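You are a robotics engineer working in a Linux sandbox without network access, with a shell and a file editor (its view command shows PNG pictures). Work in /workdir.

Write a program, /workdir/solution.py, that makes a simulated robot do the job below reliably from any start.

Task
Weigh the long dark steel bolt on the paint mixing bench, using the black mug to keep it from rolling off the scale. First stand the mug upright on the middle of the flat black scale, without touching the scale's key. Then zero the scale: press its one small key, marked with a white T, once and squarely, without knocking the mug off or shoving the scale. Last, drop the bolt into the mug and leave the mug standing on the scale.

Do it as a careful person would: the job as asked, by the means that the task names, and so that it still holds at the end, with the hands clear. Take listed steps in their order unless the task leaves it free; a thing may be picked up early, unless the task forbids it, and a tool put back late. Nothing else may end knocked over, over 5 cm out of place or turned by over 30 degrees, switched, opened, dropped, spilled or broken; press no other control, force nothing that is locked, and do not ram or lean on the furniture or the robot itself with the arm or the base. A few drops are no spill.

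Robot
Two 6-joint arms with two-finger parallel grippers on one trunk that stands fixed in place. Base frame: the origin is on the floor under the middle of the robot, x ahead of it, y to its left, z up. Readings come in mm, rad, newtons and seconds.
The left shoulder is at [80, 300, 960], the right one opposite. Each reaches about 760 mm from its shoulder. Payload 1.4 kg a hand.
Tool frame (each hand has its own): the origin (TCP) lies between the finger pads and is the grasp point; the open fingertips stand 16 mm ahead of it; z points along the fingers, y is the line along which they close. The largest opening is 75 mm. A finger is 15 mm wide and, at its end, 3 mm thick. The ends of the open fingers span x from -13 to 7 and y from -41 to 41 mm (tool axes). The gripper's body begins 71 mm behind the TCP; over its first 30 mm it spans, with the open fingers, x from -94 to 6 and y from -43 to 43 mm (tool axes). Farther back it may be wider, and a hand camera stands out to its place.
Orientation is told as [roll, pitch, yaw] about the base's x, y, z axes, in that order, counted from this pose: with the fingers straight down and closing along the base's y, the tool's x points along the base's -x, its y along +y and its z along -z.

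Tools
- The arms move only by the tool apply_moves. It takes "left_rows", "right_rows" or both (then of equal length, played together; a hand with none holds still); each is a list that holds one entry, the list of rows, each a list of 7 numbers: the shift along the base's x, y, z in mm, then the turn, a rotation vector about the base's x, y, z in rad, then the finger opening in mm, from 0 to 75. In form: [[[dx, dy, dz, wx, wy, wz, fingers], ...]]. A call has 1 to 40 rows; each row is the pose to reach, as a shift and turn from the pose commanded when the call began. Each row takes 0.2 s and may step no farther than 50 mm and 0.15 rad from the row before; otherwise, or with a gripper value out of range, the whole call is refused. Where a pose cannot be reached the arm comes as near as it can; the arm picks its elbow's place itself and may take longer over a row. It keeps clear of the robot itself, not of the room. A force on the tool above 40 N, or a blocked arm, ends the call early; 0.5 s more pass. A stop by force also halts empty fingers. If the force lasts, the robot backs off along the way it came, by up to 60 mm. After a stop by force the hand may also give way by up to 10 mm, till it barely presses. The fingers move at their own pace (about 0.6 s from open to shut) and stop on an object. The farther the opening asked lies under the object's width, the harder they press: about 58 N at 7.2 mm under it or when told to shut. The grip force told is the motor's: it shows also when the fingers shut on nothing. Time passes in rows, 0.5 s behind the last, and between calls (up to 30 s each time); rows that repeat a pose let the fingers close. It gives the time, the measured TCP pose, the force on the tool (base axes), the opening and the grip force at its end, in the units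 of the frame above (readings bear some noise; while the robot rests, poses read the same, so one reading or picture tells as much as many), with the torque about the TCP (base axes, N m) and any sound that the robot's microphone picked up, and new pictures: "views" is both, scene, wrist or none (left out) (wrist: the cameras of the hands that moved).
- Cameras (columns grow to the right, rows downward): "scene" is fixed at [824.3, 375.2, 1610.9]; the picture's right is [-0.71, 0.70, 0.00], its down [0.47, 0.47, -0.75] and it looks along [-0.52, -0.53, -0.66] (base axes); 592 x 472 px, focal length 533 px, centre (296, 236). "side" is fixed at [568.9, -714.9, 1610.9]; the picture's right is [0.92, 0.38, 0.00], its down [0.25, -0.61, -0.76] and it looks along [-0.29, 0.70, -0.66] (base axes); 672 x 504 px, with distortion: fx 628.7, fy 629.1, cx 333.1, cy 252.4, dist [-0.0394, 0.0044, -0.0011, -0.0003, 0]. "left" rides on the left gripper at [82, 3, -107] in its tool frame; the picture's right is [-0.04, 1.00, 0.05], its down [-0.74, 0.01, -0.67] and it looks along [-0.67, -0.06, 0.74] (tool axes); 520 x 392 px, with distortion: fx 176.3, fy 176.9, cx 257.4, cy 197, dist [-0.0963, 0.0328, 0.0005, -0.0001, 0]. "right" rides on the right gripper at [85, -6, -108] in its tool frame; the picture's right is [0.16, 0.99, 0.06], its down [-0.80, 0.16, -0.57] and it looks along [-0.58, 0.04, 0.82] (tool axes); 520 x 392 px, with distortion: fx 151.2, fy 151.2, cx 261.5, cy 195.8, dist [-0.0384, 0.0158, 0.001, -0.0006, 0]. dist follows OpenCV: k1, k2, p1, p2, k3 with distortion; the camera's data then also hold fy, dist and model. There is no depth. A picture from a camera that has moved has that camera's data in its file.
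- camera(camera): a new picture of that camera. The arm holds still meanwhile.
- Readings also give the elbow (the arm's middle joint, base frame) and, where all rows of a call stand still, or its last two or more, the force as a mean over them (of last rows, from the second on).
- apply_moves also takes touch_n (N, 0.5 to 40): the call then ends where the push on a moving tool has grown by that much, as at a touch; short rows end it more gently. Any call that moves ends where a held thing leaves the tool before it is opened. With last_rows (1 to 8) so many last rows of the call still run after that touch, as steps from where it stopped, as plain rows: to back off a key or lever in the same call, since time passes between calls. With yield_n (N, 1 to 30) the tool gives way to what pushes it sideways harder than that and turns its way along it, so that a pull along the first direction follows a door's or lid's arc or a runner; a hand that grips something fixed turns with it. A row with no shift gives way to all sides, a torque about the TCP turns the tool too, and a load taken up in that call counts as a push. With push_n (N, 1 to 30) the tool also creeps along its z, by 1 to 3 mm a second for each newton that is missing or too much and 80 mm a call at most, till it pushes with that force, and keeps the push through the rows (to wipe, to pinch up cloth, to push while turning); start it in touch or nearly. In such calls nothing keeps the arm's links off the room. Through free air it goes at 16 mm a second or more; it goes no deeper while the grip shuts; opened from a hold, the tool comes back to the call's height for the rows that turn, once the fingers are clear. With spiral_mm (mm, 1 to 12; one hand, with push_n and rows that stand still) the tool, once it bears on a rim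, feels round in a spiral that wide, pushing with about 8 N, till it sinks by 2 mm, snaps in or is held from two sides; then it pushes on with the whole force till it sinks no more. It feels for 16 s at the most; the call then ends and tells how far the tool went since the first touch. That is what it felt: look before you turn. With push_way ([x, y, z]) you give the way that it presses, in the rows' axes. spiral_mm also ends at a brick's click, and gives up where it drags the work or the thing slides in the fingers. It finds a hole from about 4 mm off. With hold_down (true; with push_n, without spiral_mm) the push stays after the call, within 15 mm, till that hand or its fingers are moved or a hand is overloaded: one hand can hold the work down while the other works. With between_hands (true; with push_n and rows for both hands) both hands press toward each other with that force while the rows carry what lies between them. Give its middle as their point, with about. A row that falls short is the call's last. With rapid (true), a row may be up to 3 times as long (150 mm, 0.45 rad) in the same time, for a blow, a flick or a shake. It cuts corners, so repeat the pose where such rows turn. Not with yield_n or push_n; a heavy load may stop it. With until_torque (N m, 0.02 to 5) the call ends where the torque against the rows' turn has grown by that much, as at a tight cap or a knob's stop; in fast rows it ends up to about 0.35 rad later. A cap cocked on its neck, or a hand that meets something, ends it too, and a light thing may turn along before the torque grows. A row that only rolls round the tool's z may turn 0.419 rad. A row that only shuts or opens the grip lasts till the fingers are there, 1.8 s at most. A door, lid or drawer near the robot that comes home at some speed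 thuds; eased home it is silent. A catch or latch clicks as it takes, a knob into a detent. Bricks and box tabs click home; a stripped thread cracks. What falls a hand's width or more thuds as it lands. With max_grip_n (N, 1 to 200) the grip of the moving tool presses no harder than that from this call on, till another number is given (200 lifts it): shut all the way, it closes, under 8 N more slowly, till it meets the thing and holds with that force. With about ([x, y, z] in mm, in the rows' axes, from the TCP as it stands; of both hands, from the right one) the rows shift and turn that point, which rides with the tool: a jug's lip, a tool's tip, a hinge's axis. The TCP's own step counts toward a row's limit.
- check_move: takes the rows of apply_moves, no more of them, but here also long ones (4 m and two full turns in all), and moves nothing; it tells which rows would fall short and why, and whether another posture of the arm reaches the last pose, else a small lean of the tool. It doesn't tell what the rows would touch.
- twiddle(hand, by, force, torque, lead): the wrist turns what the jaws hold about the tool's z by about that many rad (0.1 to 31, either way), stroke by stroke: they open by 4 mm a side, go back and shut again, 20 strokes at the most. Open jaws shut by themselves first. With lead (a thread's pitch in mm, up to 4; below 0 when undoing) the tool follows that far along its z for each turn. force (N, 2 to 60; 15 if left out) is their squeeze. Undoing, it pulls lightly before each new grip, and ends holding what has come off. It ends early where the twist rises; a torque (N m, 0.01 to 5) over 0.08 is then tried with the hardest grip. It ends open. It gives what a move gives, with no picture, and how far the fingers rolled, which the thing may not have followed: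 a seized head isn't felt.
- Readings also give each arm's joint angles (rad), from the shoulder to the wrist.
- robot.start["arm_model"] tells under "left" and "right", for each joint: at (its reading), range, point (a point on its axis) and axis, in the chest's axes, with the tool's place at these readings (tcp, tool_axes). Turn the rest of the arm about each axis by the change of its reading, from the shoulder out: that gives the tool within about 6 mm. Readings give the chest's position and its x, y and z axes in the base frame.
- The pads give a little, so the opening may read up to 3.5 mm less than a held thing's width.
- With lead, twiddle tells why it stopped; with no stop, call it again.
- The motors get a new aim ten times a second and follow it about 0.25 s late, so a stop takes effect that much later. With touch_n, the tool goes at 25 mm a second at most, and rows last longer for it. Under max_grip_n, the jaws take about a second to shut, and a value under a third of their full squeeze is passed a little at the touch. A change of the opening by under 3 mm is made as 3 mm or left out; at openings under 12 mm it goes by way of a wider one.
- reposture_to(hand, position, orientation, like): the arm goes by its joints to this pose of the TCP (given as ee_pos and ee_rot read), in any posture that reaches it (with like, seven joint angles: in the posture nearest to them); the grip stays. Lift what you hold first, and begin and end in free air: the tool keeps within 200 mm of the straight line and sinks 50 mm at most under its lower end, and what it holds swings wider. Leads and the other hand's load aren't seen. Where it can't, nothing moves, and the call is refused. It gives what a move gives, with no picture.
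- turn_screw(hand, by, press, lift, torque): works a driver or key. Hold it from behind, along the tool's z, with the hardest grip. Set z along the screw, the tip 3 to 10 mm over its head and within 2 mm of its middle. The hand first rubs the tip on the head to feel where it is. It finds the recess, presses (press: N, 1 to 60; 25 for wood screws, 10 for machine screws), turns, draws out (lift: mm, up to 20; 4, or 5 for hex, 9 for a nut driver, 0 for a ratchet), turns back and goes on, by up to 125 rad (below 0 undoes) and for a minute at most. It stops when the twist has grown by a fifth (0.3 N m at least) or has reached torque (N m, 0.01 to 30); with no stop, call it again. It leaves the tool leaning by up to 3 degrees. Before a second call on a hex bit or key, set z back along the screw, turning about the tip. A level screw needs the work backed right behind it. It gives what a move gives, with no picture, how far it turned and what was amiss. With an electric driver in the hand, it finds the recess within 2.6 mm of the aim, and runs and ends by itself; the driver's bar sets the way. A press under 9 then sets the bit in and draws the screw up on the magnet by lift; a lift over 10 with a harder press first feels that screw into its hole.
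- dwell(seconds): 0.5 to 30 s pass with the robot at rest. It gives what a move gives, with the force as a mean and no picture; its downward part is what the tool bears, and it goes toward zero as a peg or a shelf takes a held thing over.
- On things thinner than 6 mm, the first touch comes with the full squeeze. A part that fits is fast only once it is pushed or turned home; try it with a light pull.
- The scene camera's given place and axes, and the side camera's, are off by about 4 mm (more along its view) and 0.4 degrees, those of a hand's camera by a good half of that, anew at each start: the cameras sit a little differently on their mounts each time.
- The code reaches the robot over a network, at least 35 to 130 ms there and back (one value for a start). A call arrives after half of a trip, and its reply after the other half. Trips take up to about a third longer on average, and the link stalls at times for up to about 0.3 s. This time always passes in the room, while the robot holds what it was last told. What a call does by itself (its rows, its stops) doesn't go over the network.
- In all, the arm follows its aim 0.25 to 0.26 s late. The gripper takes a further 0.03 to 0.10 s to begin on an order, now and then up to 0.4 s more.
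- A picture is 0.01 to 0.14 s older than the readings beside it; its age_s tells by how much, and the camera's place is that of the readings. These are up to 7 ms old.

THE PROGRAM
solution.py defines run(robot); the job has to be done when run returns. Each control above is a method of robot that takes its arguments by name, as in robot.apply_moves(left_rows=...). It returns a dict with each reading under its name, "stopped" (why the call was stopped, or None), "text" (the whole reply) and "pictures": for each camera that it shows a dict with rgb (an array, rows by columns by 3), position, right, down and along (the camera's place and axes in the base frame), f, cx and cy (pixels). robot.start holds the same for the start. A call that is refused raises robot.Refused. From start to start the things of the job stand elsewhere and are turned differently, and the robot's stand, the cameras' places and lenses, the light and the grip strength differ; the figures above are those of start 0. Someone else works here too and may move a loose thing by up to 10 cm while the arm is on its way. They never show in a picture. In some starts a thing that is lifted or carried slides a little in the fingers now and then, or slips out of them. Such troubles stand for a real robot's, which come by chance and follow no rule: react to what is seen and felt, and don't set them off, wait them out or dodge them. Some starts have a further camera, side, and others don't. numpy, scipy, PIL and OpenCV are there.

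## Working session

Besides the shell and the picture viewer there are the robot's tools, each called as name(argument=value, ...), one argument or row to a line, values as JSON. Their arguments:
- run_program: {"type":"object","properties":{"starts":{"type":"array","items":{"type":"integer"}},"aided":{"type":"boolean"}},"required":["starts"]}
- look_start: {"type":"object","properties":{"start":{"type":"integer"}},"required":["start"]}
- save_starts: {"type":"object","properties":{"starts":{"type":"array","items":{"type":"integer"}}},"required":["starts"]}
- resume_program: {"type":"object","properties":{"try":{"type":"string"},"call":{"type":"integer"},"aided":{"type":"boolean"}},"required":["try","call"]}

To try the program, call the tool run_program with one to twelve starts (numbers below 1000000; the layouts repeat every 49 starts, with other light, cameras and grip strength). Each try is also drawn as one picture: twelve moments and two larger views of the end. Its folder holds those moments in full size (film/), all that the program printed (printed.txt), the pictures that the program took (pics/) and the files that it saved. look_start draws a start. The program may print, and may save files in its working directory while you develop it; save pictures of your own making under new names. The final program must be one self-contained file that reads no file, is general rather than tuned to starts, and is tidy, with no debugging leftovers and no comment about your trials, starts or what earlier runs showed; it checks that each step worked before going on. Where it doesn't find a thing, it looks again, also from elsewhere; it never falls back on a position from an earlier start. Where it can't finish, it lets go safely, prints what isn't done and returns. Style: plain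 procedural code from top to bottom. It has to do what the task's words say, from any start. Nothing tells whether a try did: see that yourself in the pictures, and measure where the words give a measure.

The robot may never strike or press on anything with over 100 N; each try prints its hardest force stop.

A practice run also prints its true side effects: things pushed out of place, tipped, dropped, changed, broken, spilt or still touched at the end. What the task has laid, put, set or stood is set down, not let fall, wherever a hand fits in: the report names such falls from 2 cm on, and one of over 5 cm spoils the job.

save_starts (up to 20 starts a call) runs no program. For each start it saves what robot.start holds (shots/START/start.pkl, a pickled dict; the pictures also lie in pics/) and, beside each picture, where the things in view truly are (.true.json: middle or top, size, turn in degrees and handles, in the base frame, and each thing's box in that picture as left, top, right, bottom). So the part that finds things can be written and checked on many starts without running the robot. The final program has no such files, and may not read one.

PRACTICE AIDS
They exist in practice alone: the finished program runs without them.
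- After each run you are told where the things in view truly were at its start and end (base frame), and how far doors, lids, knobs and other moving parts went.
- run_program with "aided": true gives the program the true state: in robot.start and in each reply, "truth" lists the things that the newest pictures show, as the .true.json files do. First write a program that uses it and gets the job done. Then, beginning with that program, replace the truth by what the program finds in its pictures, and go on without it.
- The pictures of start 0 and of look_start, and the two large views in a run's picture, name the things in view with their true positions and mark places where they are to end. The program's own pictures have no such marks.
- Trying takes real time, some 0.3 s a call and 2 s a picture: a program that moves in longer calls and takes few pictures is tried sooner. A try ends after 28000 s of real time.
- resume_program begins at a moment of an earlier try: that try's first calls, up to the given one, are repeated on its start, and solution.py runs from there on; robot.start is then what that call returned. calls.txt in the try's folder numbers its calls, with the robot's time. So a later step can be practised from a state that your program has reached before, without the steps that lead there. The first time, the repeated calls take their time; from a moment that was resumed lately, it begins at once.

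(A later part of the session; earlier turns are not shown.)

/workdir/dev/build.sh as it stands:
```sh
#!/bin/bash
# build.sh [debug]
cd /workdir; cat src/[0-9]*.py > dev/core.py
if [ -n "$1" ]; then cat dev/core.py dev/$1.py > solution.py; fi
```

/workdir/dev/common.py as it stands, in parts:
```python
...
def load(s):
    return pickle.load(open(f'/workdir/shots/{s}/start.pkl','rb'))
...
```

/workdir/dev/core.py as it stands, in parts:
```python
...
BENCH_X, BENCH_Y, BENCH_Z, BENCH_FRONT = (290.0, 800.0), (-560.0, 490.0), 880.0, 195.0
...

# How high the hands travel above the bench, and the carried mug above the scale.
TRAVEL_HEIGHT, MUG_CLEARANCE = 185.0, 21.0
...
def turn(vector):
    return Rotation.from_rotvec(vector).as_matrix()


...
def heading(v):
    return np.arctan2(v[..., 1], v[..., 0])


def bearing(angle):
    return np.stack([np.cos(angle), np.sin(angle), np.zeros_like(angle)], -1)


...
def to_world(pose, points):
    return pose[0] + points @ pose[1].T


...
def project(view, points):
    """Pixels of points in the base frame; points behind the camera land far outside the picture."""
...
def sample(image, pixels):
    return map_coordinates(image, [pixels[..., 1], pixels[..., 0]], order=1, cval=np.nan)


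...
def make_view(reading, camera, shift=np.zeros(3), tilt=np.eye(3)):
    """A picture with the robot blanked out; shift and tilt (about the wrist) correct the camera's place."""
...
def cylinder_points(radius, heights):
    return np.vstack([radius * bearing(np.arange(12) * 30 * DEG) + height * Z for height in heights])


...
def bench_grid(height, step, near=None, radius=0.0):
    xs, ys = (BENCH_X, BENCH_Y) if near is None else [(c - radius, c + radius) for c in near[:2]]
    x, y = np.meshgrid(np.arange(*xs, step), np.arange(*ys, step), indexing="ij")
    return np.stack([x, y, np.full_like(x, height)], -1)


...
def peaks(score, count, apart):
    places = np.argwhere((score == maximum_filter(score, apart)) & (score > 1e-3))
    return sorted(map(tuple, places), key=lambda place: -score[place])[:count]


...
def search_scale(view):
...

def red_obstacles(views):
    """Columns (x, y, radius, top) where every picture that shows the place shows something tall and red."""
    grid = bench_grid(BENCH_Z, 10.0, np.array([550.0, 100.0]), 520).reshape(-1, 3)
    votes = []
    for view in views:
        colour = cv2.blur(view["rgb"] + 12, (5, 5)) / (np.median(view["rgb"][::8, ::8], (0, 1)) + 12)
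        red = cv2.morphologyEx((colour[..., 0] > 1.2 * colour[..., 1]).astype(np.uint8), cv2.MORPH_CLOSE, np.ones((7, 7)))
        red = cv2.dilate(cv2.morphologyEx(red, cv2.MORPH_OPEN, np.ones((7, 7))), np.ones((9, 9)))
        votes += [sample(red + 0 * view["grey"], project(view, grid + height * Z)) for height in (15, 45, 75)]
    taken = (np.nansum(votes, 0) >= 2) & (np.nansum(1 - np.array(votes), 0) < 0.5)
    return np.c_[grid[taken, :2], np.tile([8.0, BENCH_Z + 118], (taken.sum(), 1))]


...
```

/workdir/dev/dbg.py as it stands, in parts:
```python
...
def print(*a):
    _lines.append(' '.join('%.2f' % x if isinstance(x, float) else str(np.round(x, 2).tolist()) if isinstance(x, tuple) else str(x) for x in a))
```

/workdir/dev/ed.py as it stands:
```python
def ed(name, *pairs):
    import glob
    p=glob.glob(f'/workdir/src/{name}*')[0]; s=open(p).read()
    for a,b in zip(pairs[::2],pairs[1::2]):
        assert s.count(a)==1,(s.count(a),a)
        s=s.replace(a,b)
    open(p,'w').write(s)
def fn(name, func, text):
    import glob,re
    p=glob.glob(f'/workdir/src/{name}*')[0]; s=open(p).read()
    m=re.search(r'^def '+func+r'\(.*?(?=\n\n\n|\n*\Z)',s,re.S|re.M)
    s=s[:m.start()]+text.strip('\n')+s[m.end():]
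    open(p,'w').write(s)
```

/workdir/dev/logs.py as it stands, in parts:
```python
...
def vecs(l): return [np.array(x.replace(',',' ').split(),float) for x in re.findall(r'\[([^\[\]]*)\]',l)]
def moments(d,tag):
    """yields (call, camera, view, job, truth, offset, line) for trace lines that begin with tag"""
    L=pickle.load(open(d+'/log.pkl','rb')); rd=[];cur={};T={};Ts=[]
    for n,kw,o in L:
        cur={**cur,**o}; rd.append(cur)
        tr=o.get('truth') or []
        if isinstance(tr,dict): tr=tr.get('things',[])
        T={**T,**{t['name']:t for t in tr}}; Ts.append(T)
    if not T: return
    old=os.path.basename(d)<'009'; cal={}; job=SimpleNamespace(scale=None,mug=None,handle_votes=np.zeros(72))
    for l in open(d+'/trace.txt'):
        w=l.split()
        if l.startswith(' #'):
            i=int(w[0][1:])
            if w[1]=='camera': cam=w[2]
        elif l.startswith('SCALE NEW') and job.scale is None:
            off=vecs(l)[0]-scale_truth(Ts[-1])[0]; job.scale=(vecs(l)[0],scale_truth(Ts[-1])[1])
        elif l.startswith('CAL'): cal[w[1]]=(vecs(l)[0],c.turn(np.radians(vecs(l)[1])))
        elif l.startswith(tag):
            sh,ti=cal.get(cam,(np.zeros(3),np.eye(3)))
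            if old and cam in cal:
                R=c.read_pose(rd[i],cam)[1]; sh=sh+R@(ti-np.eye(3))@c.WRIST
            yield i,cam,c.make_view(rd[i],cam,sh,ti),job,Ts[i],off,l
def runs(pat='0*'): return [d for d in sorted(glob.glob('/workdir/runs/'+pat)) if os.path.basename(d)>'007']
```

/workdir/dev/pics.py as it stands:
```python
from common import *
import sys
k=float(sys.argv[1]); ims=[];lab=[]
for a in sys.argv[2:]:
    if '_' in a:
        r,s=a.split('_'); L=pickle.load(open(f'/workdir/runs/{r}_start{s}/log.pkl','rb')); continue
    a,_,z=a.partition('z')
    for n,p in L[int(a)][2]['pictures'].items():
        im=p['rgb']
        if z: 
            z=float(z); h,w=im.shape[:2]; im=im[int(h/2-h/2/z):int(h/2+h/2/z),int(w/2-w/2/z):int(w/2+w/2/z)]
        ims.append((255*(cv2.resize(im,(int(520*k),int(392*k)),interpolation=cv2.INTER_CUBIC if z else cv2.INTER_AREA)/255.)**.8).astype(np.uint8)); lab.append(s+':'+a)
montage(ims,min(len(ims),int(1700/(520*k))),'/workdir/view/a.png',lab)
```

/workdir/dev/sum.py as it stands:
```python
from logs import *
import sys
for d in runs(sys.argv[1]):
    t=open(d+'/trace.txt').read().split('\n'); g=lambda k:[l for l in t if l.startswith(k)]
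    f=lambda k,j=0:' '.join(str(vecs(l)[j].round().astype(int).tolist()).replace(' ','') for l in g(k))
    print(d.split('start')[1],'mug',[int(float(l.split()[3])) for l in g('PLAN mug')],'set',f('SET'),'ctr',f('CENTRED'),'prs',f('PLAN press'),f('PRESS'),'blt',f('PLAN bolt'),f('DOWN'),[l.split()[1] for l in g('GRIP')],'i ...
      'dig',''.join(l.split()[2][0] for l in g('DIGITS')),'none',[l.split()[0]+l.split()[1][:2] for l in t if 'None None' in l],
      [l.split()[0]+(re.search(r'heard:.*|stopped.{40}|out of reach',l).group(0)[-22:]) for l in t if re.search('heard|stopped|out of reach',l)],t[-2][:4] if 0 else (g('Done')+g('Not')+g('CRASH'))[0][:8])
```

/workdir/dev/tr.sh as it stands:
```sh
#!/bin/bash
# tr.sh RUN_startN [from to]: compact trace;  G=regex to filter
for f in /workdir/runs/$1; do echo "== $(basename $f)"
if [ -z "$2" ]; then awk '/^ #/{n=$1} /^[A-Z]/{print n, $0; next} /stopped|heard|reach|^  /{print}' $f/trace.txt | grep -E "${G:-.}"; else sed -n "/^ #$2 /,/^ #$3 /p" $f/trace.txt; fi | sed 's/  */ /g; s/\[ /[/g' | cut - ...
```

run_program(
  starts=[2,25,26,39,33,24],
  aided=true,
)

```text
start 2: the program ran to its end; ended at 243 s after 154 calls; force stops 0; side effects: none; picture: runs/014_start2/film.png
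truly, at the start (base frame, mm): mug middle [542.0, -272.0, 933.0], turned -147.0 degrees; kitchen scale pan top [578.0, -58.0, 904.0], turned -95.0 degrees; kitchen scale tare button middle [469.0, -103.0, 905.0], slid to -0.0 (shut 0.0, open 2.0); twelve mm long bolt middle [504.0, 260.0, 894.0], turned 64.0 degrees; spray gun cup middle [501.0, 352.0, 943.0], turned -108.0 degrees; stirring stick middle [477.0, -511.0, 890.0], turned -83.0 degrees; mixing bench right drawer middle [557.0, -341.0, 746.0], slid to 0.0 (shut 0.0, open 336.0); engine enamel tin middle [524.0, 496.0, 935.0], turned -109.0 degrees; spray gun cup middle [640.0, 338.0, 943.0], turned -109.0 degrees; mixing bench middle drawer middle [616.0, 279.0, 746.0], slid to 0.0 (shut 0.0, open 336.0); kitchen scale middle [560.0, -56.0, 895.0], turned -95.0 degrees; mixing cup middle [659.0, -427.0, 941.0], turned -118.0 degrees; engine enamel tin middle [527.0, 642.0, 935.0], turned -87.0 degrees
truly, at the end (base frame, mm): mug middle [569.0, -62.0, 951.0], turned -111.0 degrees; kitchen scale pan top [578.0, -58.0, 904.0], turned -95.0 degrees; kitchen scale tare button middle [469.0, -103.0, 905.0], slid to -0.0 (shut 0.0, open 2.0); twelve mm long bolt middle [574.0, -45.0, 918.0], turned 58.0 degrees; stirring stick middle [477.0, -511.0, 890.0], turned -83.0 degrees; spray gun cup middle [501.0, 352.0, 943.0], turned -108.0 degrees; engine enamel tin middle [524.0, 496.0, 935.0], turned -109.0 degrees; engine enamel tin middle [527.0, 642.0, 935.0], turned -87.0 degrees; spray gun cup middle [640.0, 338.0, 943.0], turned -109.0 degrees; mixing cup middle [659.0, -427.0, 941.0], turned -118.0 degrees
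truly, parts that move: kitchen scale tare button slides from 0 (shut) to 2 (open) mm: -0 at the start, -0 to 2 on the way, -0 at the end; mixing bench right drawer slides from 0 (shut) to 336 (open) mm: 0 at the start, 0 to 0 on the way, 0 at the end; mixing bench middle drawer slides from 0 (shut) to 336 (open) mm: 0 at the start, 0 to 0 on the way, 0 at the end; gun washer start button slides from 0 (shut) to 4 (open) mm: -0 at the start, -0 to -0 on the way, -0 at the end

start 25: the program ran to its end; ended at 232 s after 149 calls; force stops 0; side effects: none; picture: runs/014_start25/film.png
truly, at the start (base frame, mm): mug middle [468.0, -282.0, 929.0], turned 167.0 degrees; kitchen scale pan top [583.0, -44.0, 900.0], turned -90.0 degrees; kitchen scale tare button middle [479.0, -99.0, 901.0], slid to -0.0 (shut 0.0, open 2.0); twelve mm long bolt middle [567.0, 255.0, 890.0], turned 46.0 degrees; spray gun cup middle [470.0, 357.0, 939.0], turned -103.0 degrees; engine enamel tin middle [480.0, 502.0, 931.0], turned -104.0 degrees; spray gun cup middle [610.0, 357.0, 939.0], turned -104.0 degrees; stirring stick middle [588.0, -442.0, 886.0], turned -70.0 degrees; mixing bench right drawer middle [588.0, -270.0, 742.0], slid to 0.0 (shut 0.0, open 336.0); mixing bench middle drawer middle [591.0, 354.0, 742.0], slid to 0.0 (shut 0.0, open 336.0); kitchen scale middle [565.0, -44.0, 891.0], turned -90.0 degrees; engine enamel tin middle [470.0, 648.0, 931.0], turned -82.0 degrees; mixing cup middle [699.0, -371.0, 937.0], turned -41.0 degrees
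truly, at the end (base frame, mm): mug middle [564.0, -40.0, 947.0], turned 173.0 degrees; kitchen scale pan top [583.0, -44.0, 900.0], turned -90.0 degrees; kitchen scale tare button middle [479.0, -99.0, 901.0], slid to -0.0 (shut 0.0, open 2.0); twelve mm long bolt middle [582.0, -43.0, 915.0], turned 34.0 degrees; engine enamel tin middle [480.0, 502.0, 931.0], turned -104.0 degrees; spray gun cup middle [467.0, 362.0, 939.0], turned -105.0 degrees; engine enamel tin middle [470.0, 648.0, 931.0], turned -82.0 degrees; stirring stick middle [588.0, -442.0, 886.0], turned -70.0 degrees; spray gun cup middle [610.0, 357.0, 939.0], turned -104.0 degrees; underseal tin middle [475.0, 799.0, 931.0], turned -104.0 degrees
truly, parts that move: kitchen scale tare button slides from 0 (shut) to 2 (open) mm: -0 at the start, -0 to 1.1 on the way, -0 at the end; mixing bench right drawer slides from 0 (shut) to 336 (open) mm: 0 at the start, 0 to 0 on the way, 0 at the end; mixing bench middle drawer slides from 0 (shut) to 336 (open) mm: 0 at the start, 0 to 0 on the way, 0 at the end; gun washer start button slides from 0 (shut) to 4 (open) mm: -0 at the start, -0 to -0 on the way, -0 at the end

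start 26: the program ran to its end; ended at 205 s after 149 calls; force stops 0; side effects: none; picture: runs/014_start26/film.png
truly, at the start (base frame, mm): mug middle [604.0, -111.0, 936.0], turned -101.0 degrees; kitchen scale pan top [536.0, 57.0, 906.0], turned -84.0 degrees; kitchen scale tare button middle [438.0, -8.0, 907.0], slid to -0.0 (shut 0.0, open 2.0); twelve mm long bolt middle [397.0, 225.0, 897.0], turned -48.0 degrees; spray gun cup middle [380.0, 444.0, 946.0], turned -96.0 degrees; stirring stick middle [526.0, -406.0, 892.0], turned -72.0 degrees; mixing bench middle drawer middle [507.0, 396.0, 749.0], slid to 0.0 (shut 0.0, open 336.0); kitchen scale middle [518.0, 55.0, 897.0], turned -84.0 degrees; spray gun cup middle [520.0, 458.0, 946.0], turned -97.0 degrees; mixing bench right drawer middle [572.0, -224.0, 749.0], slid to 0.0 (shut 0.0, open 336.0); engine enamel tin middle [375.0, 589.0, 937.0], turned -98.0 degrees; mixing cup middle [666.0, -253.0, 943.0], turned -118.0 degrees
truly, at the end (base frame, mm): mug middle [553.0, 43.0, 954.0], turned -60.0 degrees; kitchen scale pan top [536.0, 57.0, 906.0], turned -84.0 degrees; kitchen scale tare button middle [438.0, -8.0, 907.0], slid to -0.0 (shut 0.0, open 2.0); twelve mm long bolt middle [540.0, 59.0, 946.0], turned -102.0 degrees; spray gun cup middle [380.0, 444.0, 946.0], turned -96.0 degrees; engine enamel tin middle [375.0, 589.0, 937.0], turned -98.0 degrees; spray gun cup middle [520.0, 458.0, 946.0], turned -97.0 degrees; stirring stick middle [526.0, -406.0, 892.0], turned -72.0 degrees; engine enamel tin middle [349.0, 733.0, 937.0], turned -76.0 degrees; gun washer start button middle [604.0, 607.0, 958.0], slid to -0.0 (shut 0.0, open 4.0); mixing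 bench middle drawer middle [507.0, 396.0, 749.0], slid to 0.0 (shut 0.0, open 336.0)
truly, parts that move: kitchen scale tare button slides from 0 (shut) to 2 (open) mm: -0 at the start, -0 to 1.4 on the way, -0 at the end; mixing bench middle drawer slides from 0 (shut) to 336 (open) mm: 0 at the start, 0 to 0 on the way, 0 at the end; mixing bench right drawer slides from 0 (shut) to 336 (open) mm: 0 at the start, 0 to 0 on the way, 0 at the end; gun washer start button slides from 0 (shut) to 4 (open) mm: -0 at the start, -0 to -0 on the way, -0 at the end

start 39: the program ran to its end; ended at 214 s after 138 calls; force stops 0; side effects: none; picture: runs/014_start39/film.png
truly, at the start (base frame, mm): mug middle [462.0, -271.0, 926.0], turned 21.0 degrees; kitchen scale pan top [517.0, -17.0, 897.0], turned -84.0 degrees; kitchen scale tare button middle [419.0, -82.0, 898.0], slid to -0.0 (shut 0.0, open 2.0); twelve mm long bolt middle [523.0, 236.0, 887.0], turned 132.0 degrees; engine enamel tin middle [359.0, 515.0, 928.0], turned -98.0 degrees; spray gun cup middle [363.0, 370.0, 936.0], turned -97.0 degrees; engine enamel tin middle [334.0, 659.0, 928.0], turned -76.0 degrees; mixing bench right drawer middle [550.0, -299.0, 739.0], slid to 0.0 (shut 0.0, open 336.0); stirring stick middle [469.0, -538.0, 883.0], turned -64.0 degrees; spray gun cup middle [503.0, 383.0, 936.0], turned -98.0 degrees; kitchen scale middle [499.0, -19.0, 888.0], turned -84.0 degrees; dull hub cap middle [350.0, 420.0, 715.0], turned -81.0 degrees; dull hub cap middle [336.0, 553.0, 715.0], turned -80.0 degrees; gun washer start button middle [588.0, 532.0, 949.0], slid to -0.0 (shut 0.0, open 4.0); underseal tin middle [323.0, 810.0, 928.0], turned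 -98.0 degrees; mixing bench middle drawer middle [443.0, 317.0, 739.0], slid to 46.8 (shut 0.0, open 336.0)
truly, at the end (base frame, mm): mug middle [522.0, 0.0, 944.0], turned 60.0 degrees; kitchen scale pan top [517.0, -17.0, 897.0], turned -84.0 degrees; kitchen scale tare button middle [419.0, -82.0, 898.0], slid to -0.0 (shut 0.0, open 2.0); twelve mm long bolt middle [512.0, -15.0, 916.0], turned 57.0 degrees; engine enamel tin middle [359.0, 515.0, 928.0], turned -98.0 degrees; spray gun cup middle [363.0, 370.0, 936.0], turned -97.0 degrees; engine enamel tin middle [334.0, 659.0, 928.0], turned -76.0 degrees; stirring stick middle [469.0, -538.0, 883.0], turned -64.0 degrees; spray gun cup middle [503.0, 383.0, 936.0], turned -98.0 degrees; gun washer start button middle [588.0, 532.0, 949.0], slid to -0.0 (shut 0.0, open 4.0); dull hub cap middle [350.0, 420.0, 715.0], turned -81.0 degrees; underseal tin middle [323.0, 810.0, 928.0], turned -98.0 degrees; gun washer air valve middle [543.0, 706.0, 939.0], turned to -0.0 degrees (shut 0.0, open 90.0); mixing bench middle drawer middle [443.0, 317.0, 739.0], slid to 46.8 (shut 0.0, open 336.0)
truly, parts that move: kitchen scale tare button slides from 0 (shut) to 2 (open) mm: -0 at the start, -0 to 2 on the way, -0 at the end; mixing bench right drawer slides from 0 (shut) to 336 (open) mm: 0 at the start, 0 to 0 on the way, 0 at the end; gun washer start button slides from 0 (shut) to 4 (open) mm: -0 at the start, -0 to -0 on the way, -0 at the end; mixing bench middle drawer slides from 0 (shut) to 336 (open) mm: 46.8 at the start, 46.8 to 46.8 on the way, 46.8 at the end; gun washer air valve turns from 0 (shut) to 90 (open) degrees: -0 at the start, -0 to -0 on the way, -0 at the end

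start 33: the program ran to its end; ended at 294 s after 185 calls; force stops 0; side effects: none; picture: runs/014_start33/film.png
truly, at the start (base frame, mm): mug middle [450.0, -232.0, 935.0], turned 151.0 degrees; kitchen scale pan top [494.0, -53.0, 906.0], turned -95.0 degrees; kitchen scale tare button middle [385.0, -98.0, 907.0], slid to -0.0 (shut 0.0, open 2.0); twelve mm long bolt middle [549.0, 197.0, 896.0], turned 47.0 degrees; spray gun cup middle [463.0, 335.0, 945.0], turned -159.0 degrees; stirring stick middle [339.0, -579.0, 892.0], turned -106.0 degrees; engine enamel tin middle [466.0, 494.0, 937.0], turned -109.0 degrees; spray gun cup middle [569.0, 304.0, 945.0], turned -138.0 degrees; mixing bench right drawer middle [417.0, -366.0, 748.0], slid to 53.0 (shut 0.0, open 336.0); mixing bench middle drawer middle [528.0, 250.0, 748.0], slid to 0.0 (shut 0.0, open 336.0); mixing cup middle [579.0, -380.0, 943.0], turned -97.0 degrees; indicator lens middle [339.0, -266.0, 723.0], turned -108.0 degrees; engine enamel tin middle [443.0, 647.0, 937.0], turned -87.0 degrees; gun washer start button middle [665.0, 438.0, 958.0], slid to -0.0 (shut 0.0, open 4.0); kitchen scale middle [476.0, -51.0, 897.0], turned -95.0 degrees
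truly, at the end (base frame, mm): mug middle [470.0, -46.0, 953.0], turned 157.0 degrees; kitchen scale pan top [494.0, -53.0, 906.0], turned -95.0 degrees; kitchen scale tare button middle [385.0, -98.0, 907.0], slid to -0.0 (shut 0.0, open 2.0); twelve mm long bolt middle [477.0, -59.0, 944.0], turned 39.0 degrees; stirring stick middle [339.0, -579.0, 892.0], turned -106.0 degrees; engine enamel tin middle [466.0, 494.0, 937.0], turned -109.0 degrees; spray gun cup middle [463.0, 335.0, 945.0], turned -159.0 degrees; engine enamel tin middle [443.0, 647.0, 937.0], turned -87.0 degrees; mixing cup middle [579.0, -380.0, 943.0], turned -97.0 degrees; mixing bench right drawer middle [417.0, -366.0, 748.0], slid to 53.0 (shut 0.0, open 336.0); spray gun cup middle [569.0, 304.0, 945.0], turned -138.0 degrees; underseal tin middle [461.0, 797.0, 937.0], turned -109.0 degrees; indicator lens middle [339.0, -266.0, 723.0], turned -108.0 degrees; gun washer start button middle [665.0, 438.0, 958.0], slid to -0.0 (shut 0.0, open 4.0); gun washer air valve middle [653.0, 618.0, 948.0], turned to -0.0 degrees (shut 0.0, open 90.0); mixing cup middle [669.0, -568.0, 943.0], turned -126.0 degrees
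truly, parts that move: kitchen scale tare button slides from 0 (shut) to 2 (open) mm: -0 at the start, -0 to 2 on the way, -0 at the end; mixing bench right drawer slides from 0 (shut) to 336 (open) mm: 53 at the start, 53 to 53 on the way, 53 at the end; mixing bench middle drawer slides from 0 (shut) to 336 (open) mm: 0 at the start, 0 to 0 on the way, 0 at the end; gun washer start button slides from 0 (shut) to 4 (open) mm: -0 at the start, -0 to -0 on the way, -0 at the end; gun washer air valve turns from 0 (shut) to 90 (open) degrees: -0 at the start, -0 to -0 on the way, -0 at the end

start 24: the program ran to its end; ended at 209 s after 135 calls; force stops 0; side effects: none; picture: runs/014_start24/film.png
truly, at the start (base frame, mm): mug middle [602.0, -206.0, 920.0], turned -87.0 degrees; kitchen scale pan top [553.0, 33.0, 891.0], turned -94.0 degrees; kitchen scale tare button middle [445.0, -15.0, 892.0], slid to -0.0 (shut 0.0, open 2.0); twelve mm long bolt middle [483.0, 264.0, 881.0], turned -56.0 degrees; spray gun cup middle [464.0, 440.0, 930.0], turned -106.0 degrees; mixing bench right drawer middle [531.0, -380.0, 733.0], slid to 0.0 (shut 0.0, open 336.0); stirring stick middle [455.0, -552.0, 877.0], turned -82.0 degrees; mixing bench middle drawer middle [573.0, 242.0, 733.0], slid to 0.0 (shut 0.0, open 336.0); spray gun cup middle [604.0, 430.0, 930.0], turned -107.0 degrees; engine enamel tin middle [484.0, 584.0, 922.0], turned -107.0 degrees; kitchen scale middle [535.0, 34.0, 882.0], turned -94.0 degrees; mixing cup middle [692.0, -317.0, 928.0], turned -94.0 degrees; gun washer start button middle [704.0, 434.0, 943.0], slid to -0.0 (shut 0.0, open 4.0)
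truly, at the end (base frame, mm): mug middle [567.0, 28.0, 938.0], turned -39.0 degrees; kitchen scale pan top [553.0, 33.0, 891.0], turned -94.0 degrees; kitchen scale tare button middle [445.0, -15.0, 892.0], slid to -0.0 (shut 0.0, open 2.0); twelve mm long bolt middle [553.0, 34.0, 919.0], turned -114.0 degrees; spray gun cup middle [464.0, 440.0, 930.0], turned -106.0 degrees; stirring stick middle [455.0, -552.0, 877.0], turned -82.0 degrees; engine enamel tin middle [484.0, 584.0, 922.0], turned -107.0 degrees; engine enamel tin middle [483.0, 731.0, 922.0], turned -86.0 degrees; spray gun cup middle [604.0, 430.0, 930.0], turned -107.0 degrees; mixing bench right drawer middle [531.0, -380.0, 733.0], slid to 0.0 (shut 0.0, open 336.0)
truly, parts that move: kitchen scale tare button slides from 0 (shut) to 2 (open) mm: -0 at the start, -0 to 1.9 on the way, -0 at the end; mixing bench right drawer slides from 0 (shut) to 336 (open) mm: 0 at the start, 0 to 0 on the way, 0 at the end; mixing bench middle drawer slides from 0 (shut) to 336 (open) mm: 0 at the start, 0 to 0 on the way, 0 at the end; gun washer start button slides from 0 (shut) to 4 (open) mm: -0 at the start, -0 to -0 on the way, -0 at the end; gun washer air valve turns from 0 (shut) to 90 (open) degrees: -0 at the start, -0 to -0 on the way, -0 at the end
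```

```bash
cd /workdir/dev && python sum.py '014*' | cut -c1-330; cat > tmp.py <<'EOF'
from logs import *
for d in runs('0*'):
    L=pickle.load(open(d+'/log.pkl','rb')); P=[]
    for i,(n,kw,o) in enumerate(L):
        tr=o.get('truth') or []
        if isinstance(tr,dict): tr=tr.get('things',[])
        for t in tr:
            if t['name'] in('mug','twelve mm long bolt') or 'centre' not in t: continue
            p=np.array(t['centre']); m=[q for q in P if q[0]==t['name'] and np.linalg.norm(q[1]-p)<40]
            if not m: P.append([t['name'],p,i])
            else:
                if np.linalg.norm((m[0][1]-p)[:2])>1.5: print(os.path.basename(d),t['name'],m[0][2],i,p-m[0][1]); m[0][1]=p
                m[0][2]=i
EOF
python tmp.py; G="BOLT|PLAN bolt" ./tr.sh '014*25'
```

```text
2 mug [46] set [2,1,6] ctr [0,9,5] [0,10,5] [0,10,6] [0,10,5] prs [-63,12,0] [-62,12,0] [98,-12,0] [0,1,-2] blt [0,5,5,-8] [0,1,2] ['8.60'] in [1,0,1] dig N12 none ['SCALEsc', 'SCALEsc', 'SCALEri', 'SCALEri', 'SCALEri', 'SCALEri', 'BOLTle'] ['#67out of reach', '#90heard:click'] Done: th
24 mug [48] set [3,4,7] ctr [2,7,4] [4,5,4] prs [-39,0,-18] [0,0,2] blt [180,30,0,-16] [0,0,2] ['8.40'] in [0,0,-1] dig 12 none [] ['#72heard:click'] Done: th
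25 mug [42] set [2,0,7] ctr [4,0,6] [2,1,6] prs [-25,12,0] [0,0,0] blt [0,25,0,8] [0,10,15,0] [-1,1,30] [2,0,3] ['0.00', '8.80'] in [1,0,0] dig 12 none ['SCALEri', 'BOLTle'] ['#63heard:click', '#64heard:click'] Done: th
26 mug [52] set [7,8,-1] ctr [13,-1,4] [14,0,4] prs [38,0,-21] [0,0,5] blt [180,-15,-5,-16] [1,0,-2] ['8.70'] in [0,0,0] dig 12 none ['SCALEsc', 'SCALEri'] ['#80heard:click'] Done: th
33 mug [28] set [-1,-1,5] ctr [-3,-1,4] [-3,-1,4] prs [-38,12,0] [0,0,2] blt [0,10,25,0] [0,-5,15,-12] [0,-5,15,-12] [-2,-4,9] [0,0,8] [0,0,8] ['9.10', '8.70', '8.70'] in [0,0,0] dig 1112 none ['BOLTle', 'BOLTle'] ['#51out of reach', '#67heard:click', '#101nd): the held thing le', '#131nd): the held thing le', '#175out of reach'
39 mug [36] set [1,1,3] ctr [0,2,4] [1,2,3] prs [-39,0,0] [0,0,5] blt [0,15,0,4] [0,0,-1] ['9.00'] in [-1,0,0] dig 12 none ['BOLTsc', 'BOLTsc'] ['#66heard:click'] Done: th
013_start12 kitchen scale 268 269 [ 1. -2.  0.]
013_start12 kitchen scale tare button 299 300 [-2.  0.  0.]
013_start12 kitchen scale 300 301 [-2. -1.  0.]
014_start25 spray gun cup 81 82 [-2.  3.  0.]
014_start25 spray gun cup 93 94 [-1.  2.  0.]
== 014_start25
#70 BOLT scene [566.6 253. 888.3] -43.85
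#72 BOLT left [566.7 256.4 888.3] -42.31
#76 BOLT left [566.9 256.4 888.3] -42.42
#76 PLAN bolt left 138.47 [0. 25. 0. 8.]
#79 BOLT left [565.2 259.2 888.3] -44.40
#81 BOLT left [565.8 259.8 888.3] -46.42
#102 BOLT left [566. 259.3 888.3] -42.64
#102 PLAN bolt left 139.31 [0. 10. 15. 0.]
#105 BOLT left [565.3 258.5 888.3] -43.35
#107 BOLT left None None
```

```bash
cd /workdir/dev && W=130 ./tr.sh '014*25' 77 94; W=130 ./tr.sh '014*33' 94 101 | cut -c1-130;  W=130 ./tr.sh '014*33' 126 131; ls ../runs/014_start25/film; python pics.py 1.0 014_25 74 79 81 93 107
```

```text
== 014_start25
 #77 t128 l 13 cmd [34.8 -7.3 -1.3] got [35.5 -10.7 0.7] at [571.6 248.5 1072.1] F [-0.2 -0.9 1.5] g 36.00 35.00 
 #78 t130 l 8 cmd [-2.2 2.2 -120.1] got [-0.4 2.1 -119.4] at [571.2 250.6 952.7] F [-7.6 0.1 -1.5] g 36.00 35.00 
 #79 camera left
BOLT left [565.2 259.2 888.3] -44.40
 #80 t132 l 3 cmd [-2.3 1.7 -25.6] got [0.5 1.4 -18.6] at [571.7 252. 934.1] F [9. -1.4 6.5] g 36.00 35.00 
 #81 camera left
BOLT left [565.8 259.8 888.3] -46.42
 #82 t134 l 5 cmd [-2.2 0.7 -14.9] got [-5.4 0.1 -2.7] at [566.3 252.1 931.4] F [-4.8 -3.1 5.5] g 36.00 35.00 
 #83 t135 l 1 cmd [1.6 0.3 -8. ] got [0.3 0.2 -0.1] at [566.6 252.3 931.3] F [10. -3. 13.4] g 36.00 35.00 
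 #84 t136 l 1 cmd [0. 0. -2.5] got [0.1 0.3 -0.4] at [566.7 252.6 930.9] F [7.9 -4.2 15.1] g 36.00 35.00 
 #85 t136 l 1 cmd [0. 0. -2.5] got [0.6 0.9 -0.8] at [567.3 253.5 930.1] F [5.8 -4.6 14.3] g 36.00 35.00 
 #86 t137 l 1 cmd [0. -0. -2.5] got [0.2 0.3 -0.4] at [567.5 253.8 929.7] F [6.9 -3.2 15.3] g 36.00 35.00 
 #87 t138 l 1 cmd [0. -0. -2.5] got [0.7 0.3 0.8] at [568.2 254.1 930.5] F [5.4 -4.9 15.5] g 36.00 35.00 
 #88 t139 l 1 cmd [0. -0. -2.5] got [0. 0. -0.2] at [568.2 254.1 930.3] F [3.9 -3.8 15.3] g 36.00 35.00 
DOWN [-1.2 1.4 30.1]
 #89 t140 l 3 cmd [0. 0. 0.] got [-0.1 0. -0.3] at [568.1 254.1 930. ] F [-2. -3.8 12.5] g 15.00 15.00 
 #90 t141 l 1 cmd [-0. -0. -0.] got [0. 0. 0.] at [568.1 254.1 930. ] F [-1.3 -3.6 12.7] g 15.00 15.00 
DEEP [-1.3 1.4 29.8]
 #91 camera left
 #92 t143 l 3 cmd [0. 0. 0.] got [0.5 0. 0.8] at [568.6 254.1 930.8] F [4.4 -4.4 16.5] g 0.00 0.00 
GRIP 0.00
 #93 t144 l 3 cmd [0. 0. 0.] got [0. 0. 0.] at [568.6 254.1 930.8] F [5.6 -3.7 17. ] g 36.00 36.00 
 #94 t145 l 3 cmd [0. 0. 25.] got [-5. -0.7 -1.9] at [563.6 253.4 928.9] F [-9.8 -2.1 2.5] g 36.00 36.00 
== 014_start33
 #94 t143 l 3 cmd [0. 0. 0.] got [2.4 2.7 -3.2] at [546.7 193.5 907.6] F [0.1 -1. 3.3] g 15.00 15.00 
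 #95 t144 l 5 cmd [-0. -0. -10.6] got [0.2 -0.5 -1.4] at [546.9 193. 906.2] F [3.3 -3.3 9.2] g 15.00 14.80 
DEEP [0.6 -1.8 4.3]
 #96 camera left
 #97 t146 l 3 cmd [0. 0. 0.] got [1.5 0.4 -0.3] at [548.4 193.4 905.9] F [1.8 -1.8 6.1] g 0.00 9.10 
GRIP 9.10
 #98 t147 l 3 cmd [0. 0. 25.] got [-5.7 0.9 4.4] at [542.7 194.3 910.3] F [-5.2 2.2 -1.9] g 0.00 9.10 
 #99 t148 l 2 cmd [0. 0. 20.7] got [1.4 -0.3 19.4] at [544.1 194. 929.7] F [-8.7 2.9 -3.5] g 0.00 9.10 
 #100 camera left
PLAN release [-40.2 0. -45. ] -32.69
 #101 t150 l 9 cmd [0. 0. 140.8] got [2.3 -0.8 70.4] at [546.4 193.2 1000.1] F [0. 0. 0.2] g 0.00 0.00 stopped in row 5 (left hand
== 014_start33
 #126 camera left
 #127 t195 l 3 cmd [0. 0. 0.] got [0.3 0. 0. ] at [516.6 227.9 906.4] F [3.9 -2.5 4.5] g 0.00 8.70 
GRIP 8.70
 #128 t196 l 3 cmd [0. 0. 25.] got [-2. -0.3 13.9] at [514.6 227.6 920.3] F [-11.9 4.2 -3.5] g 0.00 8.70 
 #129 t197 l 1 cmd [0. 0. 11.1] got [0.5 1. 10.8] at [515.1 228.6 931.1] F [-6.2 1.3 -2.1] g 0.00 8.70 
 #130 camera left
PLAN release [-40.2 0. -45. ] -27.91
 #131 t199 l 9 cmd [0. 0. 140.2] got [0.6 0.4 69.6] at [515.7 229. 1000.7] F [0.2 -0.5 0.2] g 0.00 0.00 stopped in row 5 (left han
00_0s.png
01_13s.png
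02_27s.png
03_38s.png
04_59s.png
05_72s.png
06_98s.png
07_117s.png
08_138s.png
09_167s.png
10_195s.png
11_232s.png
```

View /workdir/view/a.png

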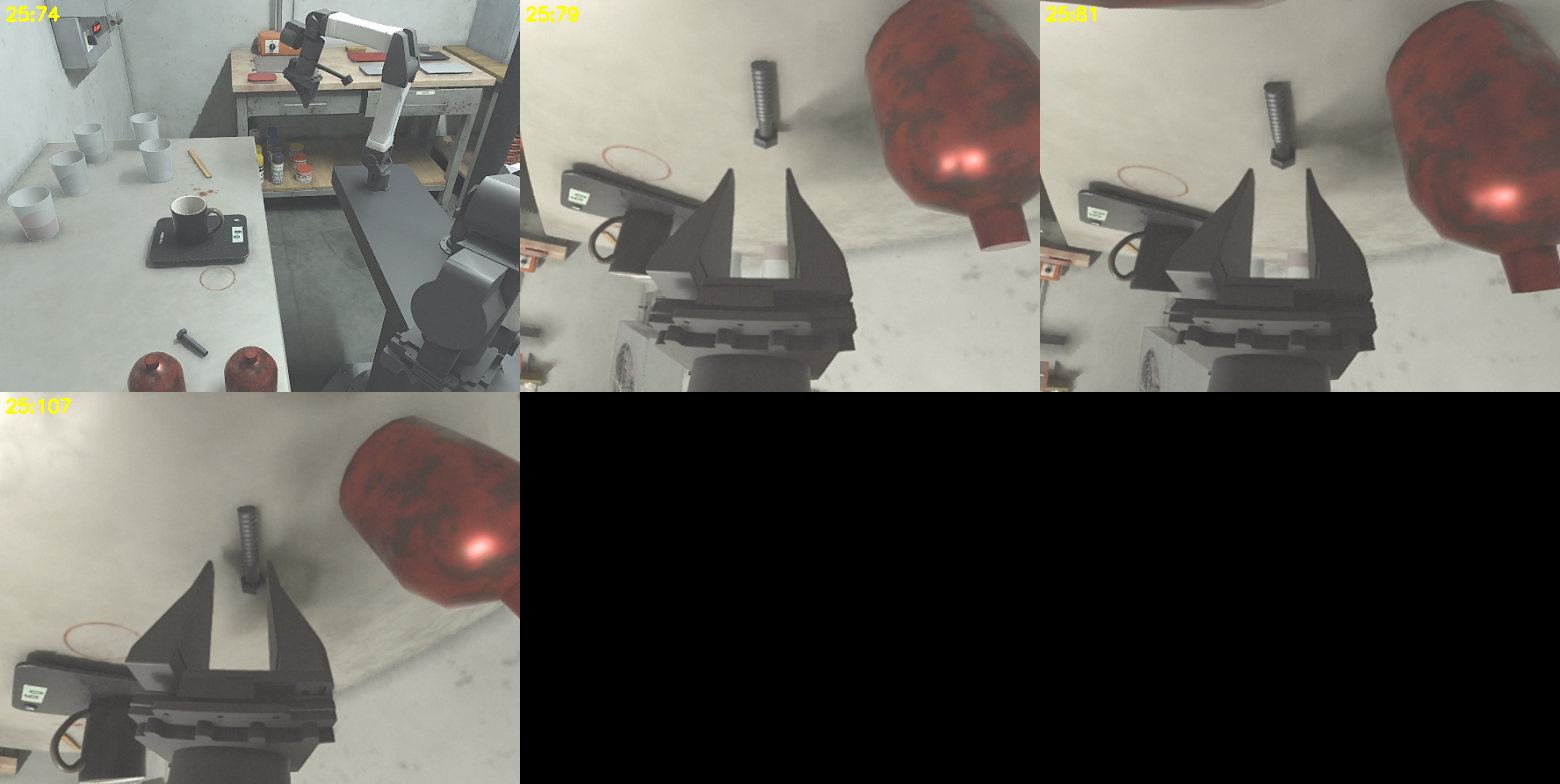

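```bash
cd /workdir/dev && cat > tmp.py <<'EOF'
from ed import *
fn('35','red_obstacles','''
def spray_cups(views):
    """The tall red cups that stand near the work, as columns (x, y, radius, top)."""
    grid = bench_grid(BENCH_Z, 5.0, np.array([550.0, 100.0]), 520)[..., None, :]
    body = np.vstack([cylinder_points(radius - 5, (height - 5,))[::2] for radius, height in CUP_PROFILE])
    inside, outside = [], []
    for view in views:
        colour = cv2.blur(view["rgb"] + 12, (3, 3)) / (np.median(view["rgb"][::8, ::8], (0, 1)) + 12)
        red = (colour[..., 0] > 1.2 * colour[..., 1]).astype(np.uint8)
        red = cv2.morphologyEx(red, cv2.MORPH_CLOSE, np.ones((7, 7))) + 0 * view["grey"]
        toward = bearing(heading(view["eye"] - grid))
        around = [side * (radius + 7) * np.cross(Z, toward) + height * Z
                  for radius, height in CUP_PROFILE for side in (1, -1)]
        around += [45 * toward, 85 * Z - 45 * toward]
        inside.append(sample(red, project(view, grid + body)))
        outside.append(sample(red, project(view, grid + np.concatenate(around, -2))))
    inside, outside = np.concatenate(inside, -1), np.concatenate(outside, -1)
    score = cv2.GaussianBlur(np.nansum(inside - 0.6, -1) - 0.7 * np.nansum(outside, -1), (0, 0), 1.0)
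    print("CUPS", *[np.r_[grid[place][0, :2], score[place]] for place in peaks(score, 3, 25)])  #D
    return np.reshape([[*grid[place][0, :2], radius, BENCH_Z + height]
                       for place in peaks(score - 0.7, 3, 25) for radius, height in CUP_PROFILE], (-1, 4))
''')
ed('50','red_obstacles','spray_cups')
ed('10','''# How high the hands travel''','''# The red spray gun cups: radius at several heights.
CUP_PROFILE = ((38.0, 12.0), (38.0, 45.0), (38.0, 78.0), (24.0, 96.0), (11.0, 115.0))

# How high the hands travel''')
EOF
python tmp.py; ./build.sh; cat > t_cup.py <<'EOF'
from logs import *
import sys
out=[]; c.print=lambda *a: out.append(a)
first=True
for d in runs(sys.argv[1]):
    L=pickle.load(open(d+'/log.pkl','rb')); rd=[];cur={};cups=[]
    for n,kw,o in L:
        cur={**cur,**o}; rd.append(cur); tr=o.get('truth') or []
        if isinstance(tr,dict): tr=tr.get('things',[])
        for t in tr:
            if t['name']=='spray gun cup' and not any(np.linalg.norm(np.array(t['centre'])-q)<30 for q in cups):
                cups.append(np.array(t['centre']))
                if first: print(t)
            if t['name']=='kitchen scale tare button': key=np.array(t['centre'])
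    first=False
    last={}; scale=None; cal={}; SH={}
    for l in open(d+'/trace.txt'):
        w=l.split()
        if l.startswith(' #'):
            if w[1]=='camera': last[w[2]]=int(w[0][1:])
        elif l.startswith('SCALE NEW') and scale is None:
            scale=(vecs(l)[0],c.turn(float(w[-1])*c.DEG*c.Z)); off=c.to_world(scale,c.KEY)-key
        elif l.startswith('CAL'):
            cal[w[1]]=(vecs(l)[0],c.turn(np.radians(vecs(l)[1])))
            for k in ('scene','side'):
                if k in last and k not in cal:
                    s=c.search_scale(c.make_view(rd[last[k]],k)); cal[k]=(scale[0]-s[0] if s else np.zeros(3),)
        elif l.startswith('PLAN bolt'):
            print(d.split('/')[-1].replace('start',''),end=' ')
            for cams in ((['scene'],['scene',w[2]],['scene','side',w[2]])):
                if any(k not in last for k in cams): continue
                c.spray_cups([c.make_view(rd[last[k]],k,*cal[k]) for k in cams]); P=list(out[-1][1:]); s=''
                for q in cups:
                    m=[i for i,p in enumerate(P) if np.linalg.norm(p[:2]-(q+off)[:2])<45]
                    if m: p=P.pop(m[0]); s+='%d(%.0f) '%(np.linalg.norm(p[:2]-(q+off)[:2]),p[2])
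                    else: s+='MISS '
                print(s+' '.join('F%d,%d(%.1f)'%tuple(p) for p in P),end='| ')
            print(); break
EOF
python t_cup.py '0*' | grep -v "^01[123]"
```

```text
{'name': 'spray gun cup', 'centre': [511.0, 426.0, 942.0], 'size': [78.0, 78.0, 115.0], 'yaw': -142.0, 'tilt': 0, 'foot_top_z': [884.0, 999.0]}
{'name': 'spray gun cup', 'centre': [679.0, 473.0, 942.0], 'size': [78.0, 78.0, 115.0], 'yaw': -150.0, 'tilt': 0, 'foot_top_z': [884.0, 999.0]}
007_17 11(6) 9(8) | 13(9) 6(10) | 13(15) 6(18) | 
007_27 7(9) 7(8) F270,-245(0.4)| 7(11) 2(10) F270,-245(0.4)| 7(11) 2(10) | 
007_37 5(2) MISS | 9(4) 15(7) | 2(6) 10(9) | 
008_0 2(5) MISS F270,440(0.2)| 2(5) 14(7) F270,440(0.2)| 2(11) 9(12) | 
008_16 5(1) 4(8) | 7(8) 4(12) | 7(13) 5(12) | 
008_18 MISS MISS | MISS 7(6) F690,450(0.3)| 10(8) 11(14) | 
008_2 4(7) 6(8) F935,-195(0.2)| 3(13) 0(12) | 3(17) 0(17) | 
008_31 MISS MISS | 17(8) 16(5) F645,405(0.4)| 9(12) 3(10) F650,410(0.3)| 
008_9 1(2) MISS | 8(9) 6(5) | 5(10) 8(9) | 
009_1 11(8) 11(8) | 11(8) 11(9) | 6(11) 3(13) | 
009_10 7(8) 9(8) | 7(8) 6(15) | 0(13) 1(14) | 
009_3 16(5) MISS | 4(9) 9(3) | 4(15) 9(7) | 
009_30 14(7) 9(8) | 9(7) 4(15) | 9(7) 4(15) | 
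009_36 3(8) 9(8) F310,-375(0.0)| 3(8) 2(13) | 3(14) 2(20) | 
009_5 2(8) 5(8) | 2(8) 5(14) | 2(8) 5(20) | 
009_6 8(3) 6(6) | 8(3) 6(13) | 2(8) 6(14) | 
009_7 2(8) 7(8) | 2(8) 0(16) | 7(14) 7(23) | 
009_8 MISS MISS | MISS 8(7) F590,555(0.0)| 3(8) 3(14) | 
010_11 MISS MISS | MISS 5(8) | 10(7) 5(15) | 
010_12 8(8) 7(8) F510,-325(0.7)| 8(8) 8(13) | 8(14) 8(19) | 
010_13 MISS MISS | 10(7) 22(1) | 3(14) 4(8) | 
010_14 10(0) MISS F970,-160(0.2)| 4(8) 3(6) F970,-160(0.2)| 4(14) 3(13) | 
010_15 10(7) 15(6) | 10(7) 11(9) | 10(7) 11(9) | 
010_20 1(8) 9(8) | 1(8) 4(13) | 1(8) 4(19) | 
010_21 MISS 7(6) | MISS 4(10) F510,570(0.0)| MISS 4(12) | 
010_22 5(6) 9(6) | 5(12) 9(12) | 5(20) 4(18) | 
010_23 4(3) 6(5) F110,-420(0.5)| 9(7) 8(11) F110,-420(0.5)| 4(11) 8(12) | 
010_4 13(0) 3(6) F260,205(1.8)| 13(0) 3(11) F260,205(1.8)| 4(8) 3(19) | 
014_2 4(7) 6(8) F935,-195(0.2)| 3(13) 1(13) | 
014_24 4(7) 19(7) | 3(14) 3(13) | 
014_25 4(5) 4(5) | 4(5) 7(11) | 
014_26 1(8) 0(8) F595,-295(0.1)| 10(10) 6(15) | 
014_33 3(6) 21(3) | 3(5) 2(8) | 
014_39 MISS MISS | MISS 7(8) | 
```

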